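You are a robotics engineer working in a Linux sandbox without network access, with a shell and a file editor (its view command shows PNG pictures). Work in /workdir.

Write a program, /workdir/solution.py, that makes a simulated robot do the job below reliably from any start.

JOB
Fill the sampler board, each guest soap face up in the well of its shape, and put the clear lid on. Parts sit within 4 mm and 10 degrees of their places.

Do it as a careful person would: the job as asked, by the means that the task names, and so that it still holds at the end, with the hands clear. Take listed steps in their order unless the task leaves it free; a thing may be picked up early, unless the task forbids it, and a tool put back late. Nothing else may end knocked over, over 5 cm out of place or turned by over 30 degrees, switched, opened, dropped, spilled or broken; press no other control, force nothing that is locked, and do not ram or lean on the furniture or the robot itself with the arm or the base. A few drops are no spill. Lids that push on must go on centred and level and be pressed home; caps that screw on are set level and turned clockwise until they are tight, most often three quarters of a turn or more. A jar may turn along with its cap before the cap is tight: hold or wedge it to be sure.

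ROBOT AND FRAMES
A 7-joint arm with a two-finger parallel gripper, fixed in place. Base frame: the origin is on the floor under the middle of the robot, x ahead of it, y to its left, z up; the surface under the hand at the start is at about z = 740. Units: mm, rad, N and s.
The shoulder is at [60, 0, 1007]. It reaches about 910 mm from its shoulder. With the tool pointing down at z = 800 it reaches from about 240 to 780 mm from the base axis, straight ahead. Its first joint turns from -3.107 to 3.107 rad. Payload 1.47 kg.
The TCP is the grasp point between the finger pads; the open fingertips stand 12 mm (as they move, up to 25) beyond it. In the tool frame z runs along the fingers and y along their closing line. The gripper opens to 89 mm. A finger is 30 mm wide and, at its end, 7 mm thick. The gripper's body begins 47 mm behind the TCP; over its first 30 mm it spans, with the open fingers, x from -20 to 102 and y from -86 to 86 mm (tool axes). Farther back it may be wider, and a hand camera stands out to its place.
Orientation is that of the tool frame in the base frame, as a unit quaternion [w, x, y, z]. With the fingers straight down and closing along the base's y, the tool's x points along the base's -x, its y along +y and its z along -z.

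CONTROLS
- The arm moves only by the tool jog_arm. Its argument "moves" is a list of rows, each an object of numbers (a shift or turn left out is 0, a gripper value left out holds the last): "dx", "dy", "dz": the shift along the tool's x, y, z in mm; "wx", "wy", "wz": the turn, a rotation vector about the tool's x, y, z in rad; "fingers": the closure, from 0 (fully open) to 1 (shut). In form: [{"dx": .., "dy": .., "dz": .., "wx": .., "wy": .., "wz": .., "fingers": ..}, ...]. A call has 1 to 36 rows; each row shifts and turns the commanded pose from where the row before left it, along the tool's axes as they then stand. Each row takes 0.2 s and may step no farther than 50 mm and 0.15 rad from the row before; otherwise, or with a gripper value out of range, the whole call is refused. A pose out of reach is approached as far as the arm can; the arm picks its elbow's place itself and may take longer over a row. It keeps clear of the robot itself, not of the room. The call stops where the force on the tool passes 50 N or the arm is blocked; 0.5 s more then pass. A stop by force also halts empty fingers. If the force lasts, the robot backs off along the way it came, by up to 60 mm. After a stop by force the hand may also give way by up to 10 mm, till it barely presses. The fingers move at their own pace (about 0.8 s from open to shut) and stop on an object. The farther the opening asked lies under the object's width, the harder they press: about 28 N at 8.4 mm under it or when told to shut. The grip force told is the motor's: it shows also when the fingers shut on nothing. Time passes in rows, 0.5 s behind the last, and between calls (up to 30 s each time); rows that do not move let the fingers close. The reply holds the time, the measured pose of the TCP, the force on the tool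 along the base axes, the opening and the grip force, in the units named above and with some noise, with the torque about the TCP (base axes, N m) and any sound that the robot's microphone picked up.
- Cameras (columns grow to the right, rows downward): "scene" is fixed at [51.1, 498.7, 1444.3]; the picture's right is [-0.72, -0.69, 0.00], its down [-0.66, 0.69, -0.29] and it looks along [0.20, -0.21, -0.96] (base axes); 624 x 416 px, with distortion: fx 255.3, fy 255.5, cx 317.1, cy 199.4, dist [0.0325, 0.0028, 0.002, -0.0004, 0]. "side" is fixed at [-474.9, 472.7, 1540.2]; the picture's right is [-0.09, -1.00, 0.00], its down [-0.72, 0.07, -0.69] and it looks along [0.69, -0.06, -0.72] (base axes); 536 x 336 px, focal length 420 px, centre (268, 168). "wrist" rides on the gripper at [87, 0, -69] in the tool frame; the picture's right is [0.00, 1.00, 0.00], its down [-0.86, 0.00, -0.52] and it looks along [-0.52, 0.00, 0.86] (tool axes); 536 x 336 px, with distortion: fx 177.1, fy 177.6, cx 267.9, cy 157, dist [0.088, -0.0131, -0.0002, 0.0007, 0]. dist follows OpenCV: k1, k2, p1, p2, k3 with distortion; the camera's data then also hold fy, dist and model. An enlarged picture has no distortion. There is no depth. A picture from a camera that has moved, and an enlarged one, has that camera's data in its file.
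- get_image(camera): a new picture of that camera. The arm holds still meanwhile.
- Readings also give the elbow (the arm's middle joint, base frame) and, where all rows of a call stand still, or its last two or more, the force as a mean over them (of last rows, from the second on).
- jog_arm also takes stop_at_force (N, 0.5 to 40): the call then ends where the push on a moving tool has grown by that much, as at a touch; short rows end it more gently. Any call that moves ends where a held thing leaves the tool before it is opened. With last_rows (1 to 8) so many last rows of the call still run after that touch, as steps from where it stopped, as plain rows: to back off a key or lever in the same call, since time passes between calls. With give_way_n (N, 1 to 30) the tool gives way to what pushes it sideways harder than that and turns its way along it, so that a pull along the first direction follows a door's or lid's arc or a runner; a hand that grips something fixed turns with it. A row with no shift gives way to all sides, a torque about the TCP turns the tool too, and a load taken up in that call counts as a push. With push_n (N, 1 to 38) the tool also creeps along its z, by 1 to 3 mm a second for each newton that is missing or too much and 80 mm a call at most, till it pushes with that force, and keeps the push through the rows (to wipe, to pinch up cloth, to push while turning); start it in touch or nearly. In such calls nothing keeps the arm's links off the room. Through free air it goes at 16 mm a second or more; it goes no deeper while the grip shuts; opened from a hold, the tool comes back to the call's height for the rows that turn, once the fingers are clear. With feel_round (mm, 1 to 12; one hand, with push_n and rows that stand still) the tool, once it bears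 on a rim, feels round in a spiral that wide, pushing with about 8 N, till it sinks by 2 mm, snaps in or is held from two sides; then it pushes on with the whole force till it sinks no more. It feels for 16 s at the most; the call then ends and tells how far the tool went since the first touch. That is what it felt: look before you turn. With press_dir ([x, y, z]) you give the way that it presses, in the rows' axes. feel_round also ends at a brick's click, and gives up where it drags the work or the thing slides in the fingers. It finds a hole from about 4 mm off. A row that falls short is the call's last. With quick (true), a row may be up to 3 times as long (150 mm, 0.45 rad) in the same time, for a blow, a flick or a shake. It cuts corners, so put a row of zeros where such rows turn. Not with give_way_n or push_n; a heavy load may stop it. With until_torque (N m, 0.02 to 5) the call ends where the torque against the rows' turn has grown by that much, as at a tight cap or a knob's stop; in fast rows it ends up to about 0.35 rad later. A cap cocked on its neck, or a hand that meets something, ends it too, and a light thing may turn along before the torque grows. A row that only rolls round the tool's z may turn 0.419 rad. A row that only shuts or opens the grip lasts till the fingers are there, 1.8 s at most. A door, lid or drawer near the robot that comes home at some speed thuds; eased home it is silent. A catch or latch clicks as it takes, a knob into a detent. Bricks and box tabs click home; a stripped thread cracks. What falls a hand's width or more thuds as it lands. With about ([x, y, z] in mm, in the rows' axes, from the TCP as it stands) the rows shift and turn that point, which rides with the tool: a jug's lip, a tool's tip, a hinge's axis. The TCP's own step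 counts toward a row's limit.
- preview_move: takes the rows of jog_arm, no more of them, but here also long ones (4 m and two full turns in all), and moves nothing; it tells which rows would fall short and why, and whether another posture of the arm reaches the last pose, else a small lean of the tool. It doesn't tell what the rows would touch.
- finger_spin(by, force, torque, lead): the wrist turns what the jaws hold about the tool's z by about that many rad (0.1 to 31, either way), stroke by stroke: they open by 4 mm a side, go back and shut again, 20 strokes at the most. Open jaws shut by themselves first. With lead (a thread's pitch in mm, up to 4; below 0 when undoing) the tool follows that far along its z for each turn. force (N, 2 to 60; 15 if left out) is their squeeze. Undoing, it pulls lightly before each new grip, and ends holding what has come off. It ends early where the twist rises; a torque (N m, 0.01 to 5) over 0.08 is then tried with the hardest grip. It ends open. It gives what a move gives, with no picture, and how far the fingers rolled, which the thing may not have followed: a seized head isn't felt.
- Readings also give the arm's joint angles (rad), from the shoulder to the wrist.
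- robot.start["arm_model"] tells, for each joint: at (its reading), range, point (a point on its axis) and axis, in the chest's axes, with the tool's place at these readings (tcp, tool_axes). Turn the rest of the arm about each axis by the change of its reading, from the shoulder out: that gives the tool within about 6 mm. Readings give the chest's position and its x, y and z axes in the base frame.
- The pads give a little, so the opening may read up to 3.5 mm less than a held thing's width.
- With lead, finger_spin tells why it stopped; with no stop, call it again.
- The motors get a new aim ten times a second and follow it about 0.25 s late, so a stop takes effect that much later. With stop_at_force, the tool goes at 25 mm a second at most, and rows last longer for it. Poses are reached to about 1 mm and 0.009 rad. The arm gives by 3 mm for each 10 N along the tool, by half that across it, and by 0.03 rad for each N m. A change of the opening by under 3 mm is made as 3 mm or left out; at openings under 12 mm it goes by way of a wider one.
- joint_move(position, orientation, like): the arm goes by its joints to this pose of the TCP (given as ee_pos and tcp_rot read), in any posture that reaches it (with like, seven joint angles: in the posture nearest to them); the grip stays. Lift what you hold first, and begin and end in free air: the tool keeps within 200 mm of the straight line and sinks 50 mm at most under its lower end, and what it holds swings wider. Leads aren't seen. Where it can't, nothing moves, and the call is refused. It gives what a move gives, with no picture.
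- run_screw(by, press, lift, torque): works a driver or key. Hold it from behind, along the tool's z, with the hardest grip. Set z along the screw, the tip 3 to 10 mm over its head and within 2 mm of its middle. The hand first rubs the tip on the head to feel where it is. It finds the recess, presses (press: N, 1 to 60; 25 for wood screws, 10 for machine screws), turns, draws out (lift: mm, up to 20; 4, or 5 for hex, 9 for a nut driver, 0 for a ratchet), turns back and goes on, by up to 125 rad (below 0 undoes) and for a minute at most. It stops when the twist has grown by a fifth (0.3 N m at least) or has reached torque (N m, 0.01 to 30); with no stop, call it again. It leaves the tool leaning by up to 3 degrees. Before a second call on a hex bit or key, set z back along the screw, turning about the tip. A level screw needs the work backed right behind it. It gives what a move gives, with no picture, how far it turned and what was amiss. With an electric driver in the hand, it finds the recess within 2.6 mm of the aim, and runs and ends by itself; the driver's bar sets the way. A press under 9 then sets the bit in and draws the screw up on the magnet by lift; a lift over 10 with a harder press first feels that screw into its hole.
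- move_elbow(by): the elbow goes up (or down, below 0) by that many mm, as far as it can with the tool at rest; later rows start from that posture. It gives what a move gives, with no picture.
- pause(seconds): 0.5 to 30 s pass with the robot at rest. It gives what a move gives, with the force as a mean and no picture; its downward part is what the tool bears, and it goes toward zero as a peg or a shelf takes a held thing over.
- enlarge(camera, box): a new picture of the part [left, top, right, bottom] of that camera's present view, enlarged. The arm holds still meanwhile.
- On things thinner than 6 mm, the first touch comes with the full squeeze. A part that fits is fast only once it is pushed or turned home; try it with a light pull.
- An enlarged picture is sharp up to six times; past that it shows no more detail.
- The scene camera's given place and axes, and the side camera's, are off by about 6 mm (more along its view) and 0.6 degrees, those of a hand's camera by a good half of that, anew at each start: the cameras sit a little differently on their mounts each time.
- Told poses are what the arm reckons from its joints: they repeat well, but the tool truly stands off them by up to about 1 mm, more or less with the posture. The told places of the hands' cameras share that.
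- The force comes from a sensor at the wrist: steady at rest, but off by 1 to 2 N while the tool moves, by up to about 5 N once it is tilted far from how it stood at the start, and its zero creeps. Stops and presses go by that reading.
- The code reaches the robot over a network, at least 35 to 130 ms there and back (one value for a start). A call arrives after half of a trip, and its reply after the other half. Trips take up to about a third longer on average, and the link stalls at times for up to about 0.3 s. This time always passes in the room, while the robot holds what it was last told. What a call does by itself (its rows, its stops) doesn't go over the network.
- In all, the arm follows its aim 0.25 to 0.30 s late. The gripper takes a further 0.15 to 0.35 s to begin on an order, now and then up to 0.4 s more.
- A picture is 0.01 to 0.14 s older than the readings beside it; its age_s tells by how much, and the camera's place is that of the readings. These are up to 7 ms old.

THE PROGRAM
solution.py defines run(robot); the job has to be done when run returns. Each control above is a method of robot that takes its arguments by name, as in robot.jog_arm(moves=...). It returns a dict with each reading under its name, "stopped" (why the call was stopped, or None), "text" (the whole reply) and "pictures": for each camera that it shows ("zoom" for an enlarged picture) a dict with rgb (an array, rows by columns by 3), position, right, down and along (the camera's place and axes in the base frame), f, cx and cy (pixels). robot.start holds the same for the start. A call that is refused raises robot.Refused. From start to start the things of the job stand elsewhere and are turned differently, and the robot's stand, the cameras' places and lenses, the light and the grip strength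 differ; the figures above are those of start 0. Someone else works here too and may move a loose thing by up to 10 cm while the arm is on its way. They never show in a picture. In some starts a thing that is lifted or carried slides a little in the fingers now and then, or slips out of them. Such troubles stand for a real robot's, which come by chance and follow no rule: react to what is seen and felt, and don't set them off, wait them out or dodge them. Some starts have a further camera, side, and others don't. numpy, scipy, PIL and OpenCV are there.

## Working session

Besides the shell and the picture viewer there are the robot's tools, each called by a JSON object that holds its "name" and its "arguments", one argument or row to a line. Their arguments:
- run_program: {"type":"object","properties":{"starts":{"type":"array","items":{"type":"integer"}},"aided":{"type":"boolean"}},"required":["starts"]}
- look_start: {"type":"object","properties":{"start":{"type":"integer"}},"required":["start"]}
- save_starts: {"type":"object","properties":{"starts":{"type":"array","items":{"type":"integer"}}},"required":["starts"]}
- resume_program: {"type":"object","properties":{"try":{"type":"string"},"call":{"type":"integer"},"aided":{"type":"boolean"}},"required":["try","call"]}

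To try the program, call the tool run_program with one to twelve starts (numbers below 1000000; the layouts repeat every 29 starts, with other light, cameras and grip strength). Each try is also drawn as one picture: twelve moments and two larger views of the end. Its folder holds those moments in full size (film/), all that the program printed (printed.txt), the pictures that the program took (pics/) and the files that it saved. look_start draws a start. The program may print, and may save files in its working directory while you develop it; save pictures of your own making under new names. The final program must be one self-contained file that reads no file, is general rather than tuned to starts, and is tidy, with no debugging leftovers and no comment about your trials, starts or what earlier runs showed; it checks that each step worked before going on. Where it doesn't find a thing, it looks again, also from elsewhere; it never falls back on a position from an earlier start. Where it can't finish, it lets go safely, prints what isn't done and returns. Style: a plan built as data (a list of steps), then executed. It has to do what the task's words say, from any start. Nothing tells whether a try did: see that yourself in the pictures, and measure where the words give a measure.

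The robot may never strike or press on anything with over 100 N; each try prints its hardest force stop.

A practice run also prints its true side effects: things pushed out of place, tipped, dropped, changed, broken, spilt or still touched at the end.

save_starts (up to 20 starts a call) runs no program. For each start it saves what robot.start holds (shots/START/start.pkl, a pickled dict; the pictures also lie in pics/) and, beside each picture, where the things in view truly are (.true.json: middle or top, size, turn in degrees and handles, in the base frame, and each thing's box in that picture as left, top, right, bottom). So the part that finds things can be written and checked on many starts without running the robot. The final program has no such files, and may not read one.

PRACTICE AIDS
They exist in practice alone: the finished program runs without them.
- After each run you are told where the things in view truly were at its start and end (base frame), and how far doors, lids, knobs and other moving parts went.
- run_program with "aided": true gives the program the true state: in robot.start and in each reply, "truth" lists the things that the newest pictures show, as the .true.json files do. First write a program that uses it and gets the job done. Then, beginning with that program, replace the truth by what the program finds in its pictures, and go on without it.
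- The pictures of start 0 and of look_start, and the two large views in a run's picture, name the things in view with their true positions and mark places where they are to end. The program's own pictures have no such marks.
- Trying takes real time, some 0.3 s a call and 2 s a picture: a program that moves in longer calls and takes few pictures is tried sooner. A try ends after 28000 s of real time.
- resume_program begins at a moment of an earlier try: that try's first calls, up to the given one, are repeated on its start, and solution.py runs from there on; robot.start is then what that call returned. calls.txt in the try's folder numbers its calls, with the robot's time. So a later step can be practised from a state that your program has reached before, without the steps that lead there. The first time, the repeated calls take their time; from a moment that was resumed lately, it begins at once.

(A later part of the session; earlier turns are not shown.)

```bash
def backed(tool, by):
    return tool @ pose((0, 0, -by))


class Job:
    def __init__(self, robot):
        self.arm = Arm(robot)
        self.scene = Scene(robot, self.arm)
        self.hold = None
        self.shunned = []

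    # ---- moving

    def go(self, *stops, **how):
        """A move that has to get through."""
        arrived = self.arm.move(*stops, **how)
        self.check_hold()
        miss = difference(self.arm.tool, stops[-1])
        if not arrived and (self.arm.stopped or norm(miss[:3]) > 15 or norm(miss[3:]) > 0.15):
            self.shunned.append(stops[-1])
            raise Setback(f"a move fell short ({self.arm.stopped or 'out of reach'})")

    def check_hold(self):
        if self.hold and self.arm.stopped:
            self.arm.set_fingers(0)
        if self.hold and self.arm.opening < 12:
            (part, _, in_hand), self.hold = self.hold, None
            self.scene.note_place(part, self.arm.tool @ in_hand)
            raise Setback(f"the {part.name} slipped out of the fingers")

    def overhead(self, tool):
        """The pose, raised till the hand and its load clear all that stands on the table."""
        points = apply(tool, hand_points(30))
        if self.hold:
            points = np.vstack([points, self.hold.part.corners(tool @ self.hold.in_hand)])
        return raised(tool, max(self.scene.table_z + KNOB_TOP + 8 - points[:, 2].min(), 0))

    def travel(self, target, opening=None):
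        ends = [self.overhead(self.arm.aim), self.overhead(target)]
        way = list(way_between(*ends, self.arm.wrist_roll))
        sag = self.overhead(way[len(way) // 2])[2, 3] - way[len(way) // 2][2, 3]
        self.go(*(raised(end, sag) for end in ends), target, opening=opening)

    def untwist(self, near):
        """Set the arm's posture right, over the middle of the table, if the elbow has wandered."""
        if self.arm.twist > 0.8:
            spot = max(self.scene.spots([520], 0.1, near), key=lambda spot: min(spot[0], 250))[1]
            home = tool_pose(spot + (0, 0, 240), azimuth_of(spot))
            if not self.arm.move(self.overhead(self.arm.aim), home):
                self.arm.move(raised(self.arm.aim, 100))
            self.arm.untwist(home)
            self.check_hold()

    def look_at(self, point, distance, roll=None):
        """Bring the hand camera over a point, at a slant; if it is far off, from the near side."""
        self.untwist(point)
        if roll is None:
            roll = np.clip(self.arm.wrist_roll, -1.6, 1.6) if radius_of(point) < 600 else 0.0
        tool = viewpoint(point, distance, roll, 0.0, 0.45)
        if arm_for(tool).stretch > MAX_STRETCH + 0.12 * distance:
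            tool = viewpoint(point, distance, 0.4 * roll, 0.5, -0.3)
        self.travel(within_reach(tool), MAX_OPENING)

    def look_round(self, points, distance):
        """Close views of these points from three sides."""
        views = []
        for roll in np.array([2.0, 0.0, -2.0]) * np.copysign(1, self.arm.wrist_roll):
            self.look_at(points.mean(0), distance, roll)
            views.append(self.scene.look_closely(points, 1.1))
        return views

    def searches(self):
        """Yields at once, and then after each look over the table from another place."""
        yield
        for _, spot in self.scene.spots([480], 0.5, self.arm.tool[:3, 3]):
            self.untwist(spot)
            self.travel(within_reach(viewpoint(spot, 400, 0.0, 0.3, 0.1)), MAX_OPENING)
            self.scene.survey([self.scene.look(camera) for camera in self.scene.first_views])
            yield

    # ---- the board

    def survey(self):
        self.scene.survey(list(self.scene.first_views.values()))

    def find_board(self):
        scene = self.scene
        for _ in self.searches():
            if scene.board is not None:
                self.travel(within_reach(viewpoint(scene.board[:3, 3], *CALIBRATION_VIEWS[0])))
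                view = scene.look()
                try:
                    scene.see_board([view], FREE)
                    return scene.note_soaps([view])
                except Setback:
                    scene.board = None
        raise Setback("the board was not found")

    def calibrate(self):
        scene, views, boards = self.scene, [], []
        self.find_board()
        for view in CALIBRATION_VIEWS:
            top = raised(scene.board, BOARD_TOP)
            self.travel(within_reach(viewpoint(top[:3, 3], *view)), MAX_OPENING)
            views.append(scene.look_closely(apply(top, at_height(SLAB, 0.0)), margin=1.1))
            scene.see_board(views[-1:], FREE)
            boards.append(scene.board)
        correction, board, disagreement = solve_mount(views, boards)
        if disagreement > 2.0:
            raise Setback("the views of the board disagree")
        scene.correction, scene.board, scene.table_z = correction, board, board[2, 3]

    # ---- taking and placing

    def planner(self, part):
        return Planner(part, self.scene.board, self.scene.obstacles(but=part), self.shunned)

    def measure_again(self, part, guess):
        """A view of a part at rest from between the fingers, and the part's pose in it."""
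        if part is LID:
            view = self.scene.look()
            return view, fit([lid_target(view)], guess, ON_TABLE, 5)
        view = self.scene.look_closely(part.corners(guess))
        return view, fit_soap_again(view, part, guess)

    def pick(self, part, frame, grip):
        """Come up to a part, look at it once more from just before it, and grip it."""
        opening = grip.width + part.play
        handle = apply(inverse(grip.tool), part.hides(np.eye(4))[0])
        standoff = fingertip(opening) + 10 - handle[:, 2].min()
        self.travel(backed(frame @ grip.tool, standoff), opening)
        found = self.measure_again(part, frame)[1]
        if found.quality < 0.5 or misfit(part, found.frame, frame) > 6:
            self.shunned.append(frame @ grip.tool)
            raise Setback(f"the {part.name} is not where it was")
        tool = found.frame @ grip.tool
        reached = self.arm.move(backed(tool, standoff - 6), tool, step=4, touch=2 * TOUCH)
        if reached:
            self.arm.set_fingers(0)
        if not reached or not 18 < self.arm.opening < opening - 3:
            self.shunned.append(tool)
            self.arm.set_fingers(opening)
            self.go(backed(self.arm.aim, standoff), step=15)
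            raise Setback(f"the fingers got no hold of the {part.name}")
        self.hold = Hold(part, grip, inverse(grip.tool))
        view, gripped = self.measure_again(part, found.frame)
        frame = gripped.frame if gripped.quality > 0.6 else found.frame
        self.hold = Hold(part, grip, inverse(view.tool) @ frame)

    def measure_held(self, beside=np.zeros((0, 3))):
        """Where the part in the hand is now, as it may have slid, and the views that tell it."""
        scene, (part, _, in_hand) = self.scene, self.hold
        frame = self.arm.tool @ in_hand
        if part is LID:
            halves = [rectangle(150, 136) + (x, 0) for x in (-78, 78)]
            views = [scene.look_closely(apply(frame, at_height(half, 20.0)), 1.0) for half in halves]
            found = fit_held_lid(views, views[0].tool @ in_hand)
        else:
            views = [scene.look_closely(np.vstack([part.corners(frame), beside]), 1.5)]
            found = fit_held_soap(views[0], part, views[0].tool @ in_hand)
        if found.quality < 0.6:
            raise Setback(f"the {part.name} sits badly in the fingers")
        self.hold = self.hold._replace(in_hand=inverse(views[0].tool) @ found.frame)
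        return found.frame, views

    def hover_over(self, seat):
        """Carry the held part over its seat, and see there how both of them stand."""
        scene, part = self.scene, self.hold.part
        for _ in range(4):
            before = scene.board
            self.travel(self.overhead(before @ seat @ inverse(self.hold.in_hand)))
            frame, views = self.measure_held(part.corners(before @ seat, SINK))
            scene.see_board([scene.look()] + views, ON_TABLE, part.hides(frame))
            if self.planner(part).seat_cost(
                    seat, inverse(self.hold.in_hand), self.arm.opening) == np.inf:
                raise Setback(f"the {part.name} needs another grip")
            if misfit(part, frame, scene.board @ seat) < 8:
                return frame
        raise Setback(f"the {part.name} does not come over its place")

    def align(self, seat, frame):
        """Bring the held part just above its seat; gives the tool's pose with the part seated."""
        scene, part = self.scene, self.hold.part
        for _ in range(4):
            goal = raised(scene.board @ seat, SINK + GAP)
            tool = goal @ inverse(frame) @ self.arm.aim
            self.go(raised(tool, max(frame[2, 3] - goal[2, 3] - 10, 0)), tool, step=5, touch=TOUCH)
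            frame, views = self.measure_held()
            scene.glimpse_board(views, part.hides(frame))
            goal = scene.board @ seat
            if misfit(part, frame, goal) < 1.0 and norm(difference(frame, goal)[3:5]) < 0.03:
                break
        return goal @ inverse(frame) @ self.arm.aim

    def lower_into(self, seat):
        """Set the held part into its seat and let go of it."""
        part = self.hold.part
        for aside in (0, 0, 0.9, -0.9):
            seated = self.align(seat, self.hover_over(seat))
            seated = pose(aside * unit(seated[:3, 0] * [1, 1, 0])) @ seated
            short_by = release_height(inverse(self.hold.in_hand), self.arm.opening)
            self.arm.move(raised(seated, SINK + GAP - 1), raised(seated, short_by or -1.5),
                          step=1.5, touch=TOUCH)
            self.check_hold()
            if self.arm.tool[2, 3] - seated[2, 3] < min(short_by + 3, SINK - 1):
                return self.let_go()
            self.go(raised(self.arm.aim, 15), step=10)
        self.shunned.append(seated)
        raise Setback(f"the {part.name} does not go into its place")

    def let_go(self):
        self.scene.note_place(self.hold.part, self.arm.tool @ self.hold.in_hand)
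        self.arm.set_fingers(self.arm.opening + 2 + RELEASE_PLAY)
        self.hold = None
        away = backed(self.arm.aim, 30)
        self.go(away, self.overhead(away), step=10)

    def set_down(self, tool):
        """Lower the held part till it touches, which it should with the tool there, and let go."""
        self.travel(self.overhead(tool))
        self.arm.move(raised(tool, 12), step=4, touch=TOUCH)
        if not self.arm.stopped:
            self.arm.move(raised(tool, -12), step=1.5, touch=TOUCH)
        self.check_hold()
        self.let_go()

    def bring_home(self, part, find):
        """Move a part to its seat, by stops on the table if it has to be turned or righted."""
        for _ in range(5):
            frame = find()
            if frame is None:
                return
            move = self.planner(part).best_move(frame, self.scene.free_spot(part, frame[:3, 3]))
            if move.cost == np.inf:
                break
            self.pick(part, frame, move.grip)
            if move.stop is None:
                return self.lower_into(move.seat)
            self.set_down(move.stop @ move.grip.tool)
        raise Setback(f"the {part.name} can't be brought to its place")

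    def get_clear(self):
        """Bring the hand up from among the things, and put down what it still holds."""
        self.go(self.overhead(self.arm.aim), step=20)
        if self.hold:
            part, grip, _ = self.hold
            self.untwist(self.arm.tool[:3, 3])
            spot = self.scene.free_spot(part, self.arm.tool[:3, 3])
            self.set_down(self.planner(part).put_down([(0, grip)], spot).stop @ grip.tool)

    def put_down_here(self):
        """The last resort to empty the hand."""
        if self.hold:
            lowest = self.hold.part.corners(self.arm.aim @ self.hold.in_hand)[:, 2].min()
            self.arm.move(raised(self.arm.aim, self.scene.table_z - lowest), step=2, touch=TOUCH)
            self.let_go()

    # ---- the soaps

    def places_of(self, soap):
        """Yields the places where a soap may be, each with the hand camera over it."""
        scene = self.scene
        for _ in self.searches():
            tried = []
            for _ in range(5):
                fresh = [place for place in scene.places[soap.name]
                         if all(norm(place - other) > 35 for other in tried)]
                if not fresh:
                    break
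                self.look_at(fresh[0], 200)
                view = scene.look()
                scene.note_soaps([view])
                seen = [middle for _, middle in soap_sightings(view, soap)
                        if norm(middle - fresh[0]) < 45]
                tried += fresh[:1] + seen[:1]
                yield np.r_[tried[-1][:2], scene.table_z]
            scene.places[soap.name] = []

    def find_soap(self, soap):
        """The pose of a soap, or None if it sits face up in its well."""
        scene = self.scene
        for near in self.places_of(soap):
            view = scene.look_closely(soap.corners(level(near, 0)), 1.9)
            if norm((scene.board @ soap.seat)[:2, 3] - near[:2]) < 30:
                scene.glimpse_board([view])
                if (scene.shows_seated(view, soap)
                        and panel_evidence(view, soap, scene.board @ soap.seat) > 0):
                    return None
            found = fit_standing_soap(view, soap, near, 15)
            if (found.quality < 0.75 or face_likeness(view, soap, found.frame) < 0.4
                    or panel_evidence(view, soap, found.frame) <= 0):
                if colour_area(view, soap, near) < 250:
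                    continue
                views = self.look_round(near + grid([-40, 40], [-40, 40], [0, 45]), 200)
                found = fit_fallen_soap(views, soap, near + (0, 0, SOAP_HEIGHT / 2))
            if found.quality > 0.55:
                scene.note_place(soap, found.frame)
                return found.frame
        raise Setback(f"the {soap.name} was not found")

    def seat_soap(self, soap):
        scene = self.scene
        self.bring_home(soap, lambda: self.find_soap(soap))
        view = scene.look_closely(soap.corners(scene.board @ soap.seat), 1.6)
        if not scene.shows_seated(view, soap):
            raise Setback(f"the {soap.name} is not seated")
        scene.filled.add(soap.name)

    def check_wells(self):
        scene, missing = self.scene, []
        self.look_at(scene.board[:3, 3], 260)
        scene.see_board([scene.look()], ON_TABLE)
        view = scene.look_closely(LID.corners(scene.board), 1.1)
        scene.see_board([view], ON_TABLE)
        for soap in [soap for soap in SOAPS.values() if not scene.shows_seated(view, soap)]:
            self.look_at((scene.board @ soap.seat)[:3, 3], 200)
            scene.see_board([scene.look()], ON_TABLE)
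            if not scene.shows_seated(scene.look_closely(soap.corners(scene.board @ soap.seat)), soap):
                missing.append(soap.name)
                scene.filled.discard(soap.name)
                scene.note_place(soap, scene.board @ soap.seat)
        if missing:
            raise Setback("not seated: " + ", ".join(missing), undoes=missing)

    # ---- the lid

    def is_closed(self, frame):
        """Whether the lid, in this pose, sits home on the board."""
        return any(norm(LID.corners(frame) - LID.corners(self.scene.board @ LID.seat @ turn)).max()
                   < 3.5 for turn in LID.turns)

    def find_lid(self):
        """The pose of the lid, or None if it sits home on the board."""
        scene = self.scene
        for _ in self.searches():
            if scene.lid is None:
                continue
            self.look_at(scene.lid[:3, 3], 320)
            view = scene.look()
            roughs = [find_lid(view, scene.lid[:3, 3], 150, scene.board, lift)[1]
                      for lift in (0, 12, 24, 34)]
            roughs = [raised(rough, scene.table_z - TABLE_Z) for rough in roughs if rough is not None]
            scene.lid = None
            if not roughs:
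                continue
            view = scene.look_closely(LID.corners(roughs[0]), 1.15)
            found = fit([lid_target(view)], roughs[0], ON_TABLE, 12)
            if found.quality < 0.8:
                found = fit_fallen_lid(self.look_round(LID.corners(roughs[-1]), 320), roughs)
            if found.quality > 0.4:
                scene.note_place(LID, found.frame)
                return None if self.is_closed(found.frame) else found.frame
        raise Setback("the lid was not found")

    def put_lid_on(self):
        self.bring_home(LID, self.find_lid)

    def check_lid(self):
        scene = self.scene
        self.look_at(scene.board[:3, 3], 280)
        view = scene.look_closely(LID.corners(scene.board), 1.2)
        found = fit([lid_target(view)], scene.board @ LID.seat, FREE, 6)
        if found.quality < 0.5 or not self.is_closed(found.frame):
            raise Setback("the lid is not seated", undoes=["lid"])


# ---------------------------------------------------------------- the plan

Step = namedtuple("Step", "name title action arguments after")

PLAN = [
    Step("survey", "look over the table", Job.survey, (), []),
    Step("board", "measure the board", Job.calibrate, (), ["survey"]),
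    *(Step(name, f"seat the {name} soap", Job.seat_soap, (soap,), ["board"])
      for name, soap in SOAPS.items()),
    Step("wells", "check the wells", Job.check_wells, (), ["board", *SOAPS]),
    Step("lid", "put the lid on", Job.put_lid_on, (), ["board", "wells"]),
    Step("closed", "check the lid", Job.check_lid, (), ["lid"]),
]
TRIES = 9


def run(robot):
    job, done, failures = Job(robot), set(), Counter()
    troubles = (Setback, robot.Refused, ValueError, cv2.error)
    while True:
        due = [step for step in PLAN if step.name not in done and done.issuperset(step.after)
               and failures[step.name] < TRIES]
        if not due:
            break
        step = min(due, key=lambda step: failures[step.name] // 3)
        try:
            step.action(job, *step.arguments)
            done.add(step.name)
            print("done:", step.title)
        except troubles as trouble:
            print(f"{step.title}: {trouble}")
            failures[step.name] += 1
            done.difference_update(getattr(trouble, "undoes", ()))
            for recover in (job.get_clear, job.get_clear, job.put_down_here):
                with suppress(*troubles):
                    recover()
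    for step in PLAN:
        if step.name not in done:
            print("NOT DONE:", step.title)
EOF
python3 - <<'EOF'
s=open('/workdir/src/2_vision.py').read()
s=s.replace('''def middle_of_colour(''','''def colour_area(view, soap, near):
    """How many square millimetres of a close view clearly have the soap's colour."""
    return (view.likeness(soap.tint, soap.shade) > 0.9).sum() / view.scale(near) ** 2


def middle_of_colour(''')
open('/workdir/src/2_vision.py','w').write(s)
EOF
cd dev; cat t_plan.py
```

```text
   [206] fit find_lid       q 0.94 n 408 [1.15 0.69 0.15 0.23 0.11 2.24]
   [224] fit check_lid      q 0.95 n 420 [-0.13 -0.71  0.48  4.75 -5.49  0.65]
   [192] fit find_lid       q 0.94 n 426 [ 0.61 -0.6   0.04  0.03 -0.34  8.4 ]
   [205] fit find_lid       q 0.35 n 442 [  2.2    3.55   0.     0.     0.   -11.19]
   [212] fit find_lid       q 0.60 n 257 [ -9.02  17.57   0.01   0.01   0.01 -11.  ]
   [221] fit find_lid       q 0.95 n 405 [ 0.3  -1.48 -0.31  0.39 -0.22 12.51]
   [239] fit check_lid      q 0.95 n 417 [ 0.54  0.24  0.03  6.14 -2.37  1.26]
   [196] fit find_lid       q 0.76 n 405 [-1.47 -1.45 -0.33 -0.02 -0.44 12.42]
   [223] fit check_lid      q 0.94 n 418 [-0.11 -0.57  0.27  4.1  -5.52  0.96]
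   [231] fit find_lid       q 1.00 n 431 [-0.54 -0.53  0.41  0.17 -0.21 -2.56]
   [249] fit check_lid      q 1.00 n 418 [ 0.27 -0.19  0.35 -2.82 -4.29 -2.3 ]
   [193] fit find_lid       q 0.96 n 385 [-1.35  0.56  0.05  0.14 -0.24 -3.21]
   [214] fit check_lid      q 0.94 n 417 [ -0.81   0.41   0.24   2.7  -11.48   2.5 ]
from S import *
import json,sys,time
for soap in SOAPS.values():
    b=level((500,0,740),0)
    obs=[obstacle(b@s.seat,s.hull,24) for s in SOAPS.values() if s is not soap]
    print(soap.name,[(round(np.degrees(yaw_of(g.tool@DOWN))+90)%180,round(float(g.width),1),g.tool[:2,3].round(1).tolist(),round(float(clearance(b@soap.seat@g.tool,g.width+5,obs)),1)) for g in grips_of(soap)[::26]])
for i in range(29):
    t0=time.time()
    T={t['name'].split()[0]:t for t in json.load(open(f'../shots/{i}/pics/000_scene.true.json'))['things']}
    F={n:level((*t['centre'][:2],740),np.radians(t['yaw']-(90 if n=='moon' else 0))) for n,t in T.items()}
    if len(F)<12: print(i,'missing',set(SOAPS)-set(F)); continue
    b=F['sampler']; done=[]; o=[]
    for n,soap in SOAPS.items():
        obs=[obstacle(b,CASE,21),obstacle(F['clear'],CASE,33),obstacle(F['clear'],circle(14),61)]+[obstacle(b@s.seat,s.hull,24) if m in done else obstacle(F[m],circle(25),24) for m,s in SOAPS.items() if m!=n]
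        se=seating_costs(soap,b,obs); c,g,seat=best_transfer(soap,F[n],se,obs)
        if c>2.5:
            spot=around_shoulder(560,azimuth_of(F[n][:3,3]),740)
            c2,g2,stop=best_detour(soap,F[n],spot,se,[])
            o.append('%s r%.0f/%.0f direct %.1f%s seat %.1f detour %.1f%s;'%(n,radius_of(F[n][:3,3]),radius_of((b@soap.seat)[:3,3]),c,'(%.2f)'%g.lean if c<99 else '',min(x[0] for x in se),c2,'(%.2f)'%g2.lean if c2<99 else ''))
        done.append(n)
    print(i,*o,'%.1fs'%(time.time()-t0))
```

```bash
cd /workdir && ls -la . src dev && cat build.sh && wc -l src/*.py && cat src/0*.py src/1_parts.py
```

```text
.:
total 124
drwxr-xr-x 11 agent agent  4096 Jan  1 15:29 .
drwxr-xr-x 22 root  root   4096 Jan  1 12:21 ..
-rwxr-xr-x  1 agent agent   207 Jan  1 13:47 build.sh
drwxr-xr-x  2 agent agent  4096 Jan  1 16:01 dev
drwxr-xr-x  2 agent agent  4096 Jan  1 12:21 pics
drwxr-xr-x 27 agent agent  4096 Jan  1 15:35 runs
drwxr-xr-x 31 agent agent  4096 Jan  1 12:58 shots
-rw-r--r--  1 agent agent 76420 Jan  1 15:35 solution.py
drwxr-xr-x  2 agent agent  4096 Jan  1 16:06 src
drwxr-xr-x  2 agent agent  4096 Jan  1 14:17 src_v1
drwxr-xr-x  2 agent agent  4096 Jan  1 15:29 src_v2
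drwxr-xr-x  3 agent agent  4096 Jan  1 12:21 start0
drwxr-xr-x  2 agent agent  4096 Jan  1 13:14 v

dev:
total 536
drwxr-xr-x  2 agent agent   4096 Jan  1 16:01 .
drwxr-xr-x 11 agent agent   4096 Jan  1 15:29 ..
-rw-r--r--  1 agent agent    268 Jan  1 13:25 S.py
-rw-r--r--  1 agent agent  72095 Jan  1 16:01 _sol.py
-rw-r--r--  1 agent agent    887 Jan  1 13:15 ba.pkl
-rw-r--r--  1 agent agent   1906 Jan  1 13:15 ba.py
-rw-r--r--  1 agent agent   4807 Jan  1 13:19 ba2.py
-rw-r--r--  1 agent agent   3334 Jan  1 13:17 base.py
-rw-r--r--  1 agent agent    395 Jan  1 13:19 cal14.pkl
-rw-r--r--  1 agent agent    427 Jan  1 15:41 calls.py
-rw-r--r--  1 agent agent   1874 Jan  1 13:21 col.py
-rw-r--r--  1 agent agent    758 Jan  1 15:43 draw.py
-rw-r--r--  1 agent agent   2646 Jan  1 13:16 ex.py
-rw-r--r--  1 agent agent   3088 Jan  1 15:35 gather.py
-rw-r--r--  1 agent agent   1994 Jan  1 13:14 geo.py
-rw-r--r--  1 agent agent    809 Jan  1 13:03 mont.py
-rw-r--r--  1 agent agent 299076 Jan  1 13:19 outl.pkl
-rw-r--r--  1 agent agent   1898 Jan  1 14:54 rp.py
-rw-r--r--  1 agent agent    765 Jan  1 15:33 samples.py
-rw-r--r--  1 agent agent    835 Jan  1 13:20 t.py
-rw-r--r--  1 agent agent    363 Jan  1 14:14 t1.py
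-rw-r--r--  1 agent agent   1063 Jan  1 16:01 t10.py
-rw-r--r--  1 agent agent    432 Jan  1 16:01 t11.py
-rw-r--r--  1 agent agent   1337 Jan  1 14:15 t2.py
-rw-r--r--  1 agent agent    884 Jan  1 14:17 t3.py
-rw-r--r--  1 agent agent   1284 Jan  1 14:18 t4.py
-rw-r--r--  1 agent agent    336 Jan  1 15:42 t5.py
-rw-r--r--  1 agent agent    875 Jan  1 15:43 t6.py
-rw-r--r--  1 agent agent    633 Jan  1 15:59 t7.py
-rw-r--r--  1 agent agent    513 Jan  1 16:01 t8.py
-rw-r--r--  1 agent agent    988 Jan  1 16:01 t9.py
-rw-r--r--  1 agent agent    966 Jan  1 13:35 t_board.py
-rw-r--r--  1 agent agent   1781 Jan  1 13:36 t_cal.py
-rw-r--r--  1 agent agent   1138 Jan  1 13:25 t_coarse.py
-rw-r--r--  1 agent agent   2222 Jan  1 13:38 t_lid.py
-rw-r--r--  1 agent agent    997 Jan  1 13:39 t_lid2.py
-rw-r--r--  1 agent agent   1493 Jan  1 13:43 t_plan.py
-rw-r--r--  1 agent agent    886 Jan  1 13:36 t_soap.py
-rw-r--r--  1 agent agent    951 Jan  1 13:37 t_soap2.py
-rw-r--r--  1 agent agent   1003 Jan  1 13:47 t_survey.py
-rw-r--r--  1 agent agent    963 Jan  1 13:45 t_table.py
-rw-r--r--  1 agent agent   3719 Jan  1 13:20 tab.pkl
-rw-r--r--  1 agent agent   2730 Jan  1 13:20 tab.py

src:
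total 100
drwxr-xr-x  2 agent agent  4096 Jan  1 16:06 .
drwxr-xr-x 11 agent agent  4096 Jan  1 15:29 ..
-rw-r--r--  1 agent agent 11074 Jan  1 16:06 1_parts.py
-rw-r--r--  1 agent agent 28519 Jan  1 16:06 2_vision.py
-rw-r--r--  1 agent agent  6728 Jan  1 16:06 3_arm.py
-rw-r--r--  1 agent agent  8876 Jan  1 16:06 4_plan.py
-rw-r--r--  1 agent agent  7785 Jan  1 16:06 5_scene.py
-rw-r--r--  1 agent agent 19396 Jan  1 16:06 6_job.py
-rw-r--r--  1 agent agent  3851 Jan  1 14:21 9_dev.py
#!/bin/sh
cd /workdir
if [ "$1" = clean ]; then cat src/[1-8]_*.py > solution.py; else cat src/[1-9]_*.py > solution.py; fi
python3 -c "import ast;ast.parse(open('solution.py').read())" && wc -l solution.py
  263 src/1_parts.py
  565 src/2_vision.py
  160 src/3_arm.py
  183 src/4_plan.py
  146 src/5_scene.py
  423 src/6_job.py
   68 src/9_dev.py
 1808 total
"""Fill the sampler board with its ten guest soaps and put the clear lid on.

Things are found by their tint and then measured by fitting their drawings to the edges in the
hand camera's pictures. Poses are 4 x 4 matrices in the base frame; units are mm, rad and N.
"""
from collections import Counter, namedtuple
from contextlib import suppress
from functools import cached_property, lru_cache

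import cv2
import numpy as np
from scipy import ndimage, optimize
from scipy.spatial.transform import Rotation


# ---------------------------------------------------------------- poses and polygons

def pose(position=(0, 0, 0), turn=(0, 0, 0)):
    """The pose at a position, turned by a rotation vector."""
    matrix = np.eye(4)
    matrix[:3, :3] = Rotation.from_rotvec(turn).as_matrix()
    matrix[:3, 3] = position
    return matrix


def level(position, yaw):
    return pose(position, (0, 0, yaw))


def raised(frame, by):
    return pose((0, 0, by)) @ frame


def inverse(frame):
    return np.linalg.inv(frame)


def apply(frame, points):
    return np.asarray(points) @ frame[:3, :3].T + frame[:3, 3]


def yaw_of(frame):
    return np.arctan2(frame[1, 0] - frame[0, 1], frame[0, 0] + frame[1, 1])


def tilt_of(frame):
    return np.arccos(np.clip(frame[2, 2], -1, 1))


def difference(frame, other):
    """Shift and rotation vector, in base axes, that lead from other to frame."""
    turn = Rotation.from_matrix(frame[:3, :3] @ other[:3, :3].T).as_rotvec()
    return np.r_[frame[:3, 3] - other[:3, 3], turn]


def nudged(frame, by):
    """The frame shifted and turned about its own origin, in base axes."""
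    result = pose(frame[:3, 3] + by[:3], by[3:])
    result[:3, :3] = result[:3, :3] @ frame[:3, :3]
    return result


def wrap(angle):
    return (angle + np.pi) % (2 * np.pi) - np.pi


def first(entry):
    return entry[0]


def norm(vectors):
    return np.linalg.norm(vectors, axis=-1)


def unit(vectors):
    return vectors / np.maximum(norm(vectors), 1e-9)[..., None]


def turned(points, angle):
    c, s = np.cos(angle), np.sin(angle)
    return np.asarray(points) @ np.array([[c, s], [-s, c]])


def at_height(points, z):
    return np.column_stack([points, np.broadcast_to(z, len(points))])


def rectangle(length, width):
    return np.array([[1, -1], [1, 1], [-1, 1], [-1, -1]]) * [length / 2, width / 2]


def symmetric(half, order):
    """The counter-clockwise polygon of which half a sector is given, clockwise from +y."""
    half = np.array(half, float).reshape(-1, 2)
    sector = np.vstack([half[::-1], half * [-1, 1]])
    points = np.vstack([turned(sector, 2 * np.pi * k / order) for k in range(order)])
    return points[norm(points - np.roll(points, 1, 0)) > 0.2]


def along_edges(polygon, spacing):
    """Evenly spaced points on a counter-clockwise polygon, and its outward normals there."""
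    sides = np.roll(polygon, -1, 0) - polygon
    ends = np.cumsum(norm(sides))
    stations = np.arange(spacing / 2, ends[-1], spacing)
    side = np.searchsorted(ends, stations)
    ways = unit(sides)[side]
    points = polygon[side] + sides[side] - ways * (ends[side] - stations)[:, None]
    return points, ways[:, ::-1] * [1, -1]


def inset(polygon, by, spacing):
    """Points and outward normals on the line that runs that far inside a polygon."""
    points, normals = along_edges(polygon, spacing)
    points = points - by * normals
    depths = [cv2.pointPolygonTest(np.float32(polygon), tuple(point), True) for point in points]
    keep = np.array(depths) > by - 0.1
    return points[keep], normals[keep]


def circle(radius):
    return symmetric([radius * np.sin(np.pi / 24), radius * np.cos(np.pi / 24)], 24)


def hull(points):
    return cv2.convexHull(np.float32(points))[:, 0].astype(float)


def outside(polygon, points):
    """How far points lie outside a convex counter-clockwise polygon (below 0 inside)."""
    normals = unit(np.roll(polygon, -1, 0) - polygon)[:, ::-1] * [1, -1]
    return (np.asarray(points) @ normals.T - (normals * polygon).sum(1)).max(-1)


# ---------------------------------------------------------------- drawings of the things

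TABLE_Z = 740.0
SOAP_HEIGHT = 24.0
PANEL_INSET, PANEL_Z = 4.0, 24.3           # the low wall of the raised panel on a soap's face
WELL_FLOOR, BOARD_TOP = 10.0, 21.0         # the lid rests at the height of the wells' floors
SINK = BOARD_TOP - WELL_FLOOR
SLAB = rectangle(298, 128)                 # the light plate with the wells
CASE = rectangle(306, 136)                 # the board's dark base, and the lid
LID_FRAME = (29.0, 33.0)                   # lower and upper height of the lid's gold frame
KNOB_WIDTH, KNOB_TOP = 28.0, 61.0
WOOD_TINT = (0.32, -0.24)


class Soap:
    """One soap and its well; a soap's origin lies in its underside.

    order is that of its symmetry, well the place (x, y, degrees) on the board, and tint the
    colour as log(R/G), log(B/G), less the same of the table. grips are the closing lines in
    degrees that hold it, each with a cost. shade is -1 for black and 1 for white, and bevels
    are the radii of the lower and the upper edge.
    """

    tip_height, least_tip_height = 13.0, 3.5     # of the fingertips, in a grip from above
    play = 10.0                                  # how much wider the fingers open to take it

    def __init__(self, name, order, well, tint, grips, outline, rim, shade=0, bevels=(0.7, 1.5)):
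        self.name, self.order, self.tint = name, order, np.array(tint)
        self.shade, self.bevels = shade, bevels
        self.outline = symmetric(outline, order)
        self.hull = self.handle = hull(self.outline)
        self.panel = inset(self.outline, PANEL_INSET, 1.0)
        self.seat = level((well[0], well[1], WELL_FLOOR), np.radians(well[2]))
        self.rim = turned(symmetric(rim, order), np.radians(well[2])) + well[:2]
        self.turns = [level((0, 0, 0), 2 * np.pi * k / order) for k in range(order)]
        self.grips = {(mirror * degrees + 360 * k // order) % 180: cost
                      for degrees, cost in grips.items() for k in range(order) for mirror in (1, -1)}

    def corners(self, frame, low=0.0):
        return apply(frame, np.vstack([at_height(self.hull, z) for z in (low, SOAP_HEIGHT)]))

    def hides(self, frame):
        """The corners of each piece that can't be seen through."""
        return [self.corners(frame)]


class Lid:
    """The clear lid; its origin lies in the middle of its lower rim."""

    name, hull, handle = "lid", CASE, circle(KNOB_WIDTH / 2)
    grips = {0: 0, 30: 1, 150: 1, 60: 2, 120: 2, 90: 2}
    tip_height, least_tip_height, play = LID_FRAME[1] + 6, LID_FRAME[1] + 5, 16.0
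    seat = level((0, 0, WELL_FLOOR), 0)
    turns = [np.eye(4), level((0, 0, 0), np.pi)]

    def corners(self, frame, low=0.0):
        return apply(frame, np.vstack([at_height(CASE, z) for z in (low, LID_FRAME[1])]))

    def hides(self, frame):
        """The corners of each piece that can't be seen through, the handle first."""
        knob = np.vstack([at_height(self.handle, z) for z in (LID_FRAME[1], KNOB_TOP)])
        bars = [np.vstack([at_height(ring[[k - 1, k]], z) for z in LID_FRAME
                           for ring in (CASE, rectangle(296, 126))]) for k in range(4)]
        return [apply(frame, piece) for piece in (knob, *bars)]


LID = Lid()
TURNED_OVER = pose((0, 0, SOAP_HEIGHT), (0, np.pi, 0))     # leaves a soap's outline as it is
SOAPS = {soap.name: soap for soap in [
    Soap("moon", 1, (114, 30, -90), (-0.20, 0.40), {0: 0, 12: 0.5, 24: 2, 90: 5},
         [0, 4.9, 5.7, 5.8, 10.4, 8.2, 15.8, 13.3, 17.3, 14.3, 18.8, 14.4, 20.0, 13.5,
          21.1, 11.1, 22.0, 4.8, 21.4, -0.7, 19.2, -5.9, 15.7, -10.4, 10.7, -14.3,
          5.4, -16.4, 0, -17.1],
         [0, 6.1, 5.6, 7.0, 10.3, 9.3, 16.5, 15.7, 19.3, 15.6, 21.1, 13.9, 22.4, 10.5,
          23.1, 5.3, 22.3, -1.2, 20.0, -6.7, 16.3, -11.4, 11.3, -15.3, 5.9, -17.4, 0, -18.2]),
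    Soap("star", 5, (-57, 30, 0), (0.26, -0.72), {90: 0},
         [0, 21.1, 1.4, 20.8, 2.2, 20.1, 6.9, 10.8, 7.4, 10.2], [2.5, 22.2, 8.1, 11.2]),
    Soap("triangle", 3, (57, -30, 0), (0.30, 0.54), {90: 0},
         [1.3, 23.2, 2.5, 22.4, 3.2, 21.5], [1.6, 24.5, 3.9, 22.5]),
    Soap("heart", 1, (-114, 30, 0), (1.02, 0.24), {90: 0, 40: 0, 0: 2},
         [0, 13.1, 1.8, 15.4, 5.2, 17.6, 9.3, 18.4, 13.4, 17.6, 16.9, 15.2, 19.2, 11.7,
          20.0, 7.6, 19.3, 3.4, 16.9, -0.1, 1.7, -18.1, 0, -18.9],
         [0, 14.9, 1.3, 16.4, 4.9, 18.8, 9.4, 19.5, 13.6, 18.7, 17.7, 16.0, 20.3, 12.1,
          21.2, 7.6, 20.4, 3.1, 18.0, -0.5, 2.3, -19.1, 0, -20.2], bevels=(0, 0)),
    Soap("hexagon", 6, (0, 30, 0), (0.54, -0.55), {0: 0}, [1.1, 20.4], [1.3, 21.6]),
    Soap("clover", 4, (-114, -30, 0), (-0.16, -0.50), {45: 0, 0: 5},
         [0, 20.6, 5.0, 19.3, 8.7, 15.6, 10.1, 11.1], [0, 21.8, 5.7, 20.3, 9.7, 16.3, 11.2, 11.2]),
    Soap("diamond", 2, (114, -30, 0), (0.12, 0.04), {32: 0, 0: 5, 90: 8},
         [0, 24.8, 1.4, 24.5, 2.3, 23.6, 16.3, 1.1], [2.4, 25.9, 17.5, 1.4], shade=1),
    Soap("square", 4, (0, -30, 0), (0.10, 0.13), {0: 0, 45: 8},
         [14.0, 17.0, 16.1, 16.1], [14.2, 18.2, 17.0, 17.0], shade=-1),
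    Soap("drop", 1, (-57, -30, 0), (-0.55, 0.08), {0: 0, 26: 0.3, 90: 6},
         [0, 22.6, 1.2, 22.2, 2.2, 20.9, 13.4, -1.5, 14.5, -7.1, 13.4, -12.6, 10.2, -17.3,
          5.5, -20.4, 0, -21.4],
         [0, 24.3, 2.1, 23.4, 14.5, -1.1, 15.7, -7.0, 14.5, -13.0, 11.1, -18.0, 6.0, -21.4,
          0, -22.6]),
    Soap("oval", 2, (57, 30, 0), (0.46, 0.22), {0: 0, 25: 5, 55: 8, 90: 6},
         [2.3, 22.5, 6.4, 20.4, 10.0, 16.2, 12.6, 10.4, 14.0, 3.8],
         [2.5, 23.7, 7.1, 21.2, 11.0, 16.8, 13.7, 10.7, 15.1, 3.8]),
]}


# ---------------------------------------------------------------- drawing of the robot

SHOULDER = np.array([60.0, 0.0, 1007.0])
UPPER_ARM, FOREARM, WRIST_OFFSET, HAND_LENGTH = 297.7, 351.2, 76.0, 246.7
FOREARM_DROOP = 0.2225        # of the forearm's own axis, under the line from elbow to wrist
MAX_OPENING = 89.0
FINGER_HALF_WIDTH = 15.0
CAMERA_MOUNT = np.array([[0, -0.85594, -0.51707, 86.8], [1, 0, 0, 0],
                         [0, -0.51707, 0.85594, -69.7], [0, 0, 0, 1]])
CAMERA_AND_WRIST = np.array([[(36, -45, -110), (108, 45, -47)], [(-115, -60, -290), (50, 60, -205)]])


def fingertip(opening):
    """How far the fingertips stand beyond the TCP."""
    return np.interp(opening, [0, 18, 36, 53, 71, 89], [24.5, 25.4, 24.7, 22.6, 18.5, 12.3])


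def hand_boxes(opening):
    """Boxes (lower and upper corner, tool frame) that enclose the fingers and the body."""
    y, z, x = opening / 2, fingertip(opening), FINGER_HALF_WIDTH
    finger = np.array([[(-x, y, z - 50), (x, y + 7, z)],
                       [(-x + 2, y, z - 50), (x - 2, y + 12, z - 15)],
                       [(-x - 2, y + 2, -47), (x + 2, y + 22, z - 38)],
                       [(-x - 2, y + 2, -47), (x + 2, 70, z - 50)]])
    other = finger * [1, -1, 1]
    other[:, :, 1] = other[:, ::-1, 1]
    body = [[(-20, -86, -77), (36, 86, -47)], [(-70, -60, -170), (36, 60, -77)]]
    return np.vstack([finger, other, body])cat: 'src/0*.py': No such file or directory
```

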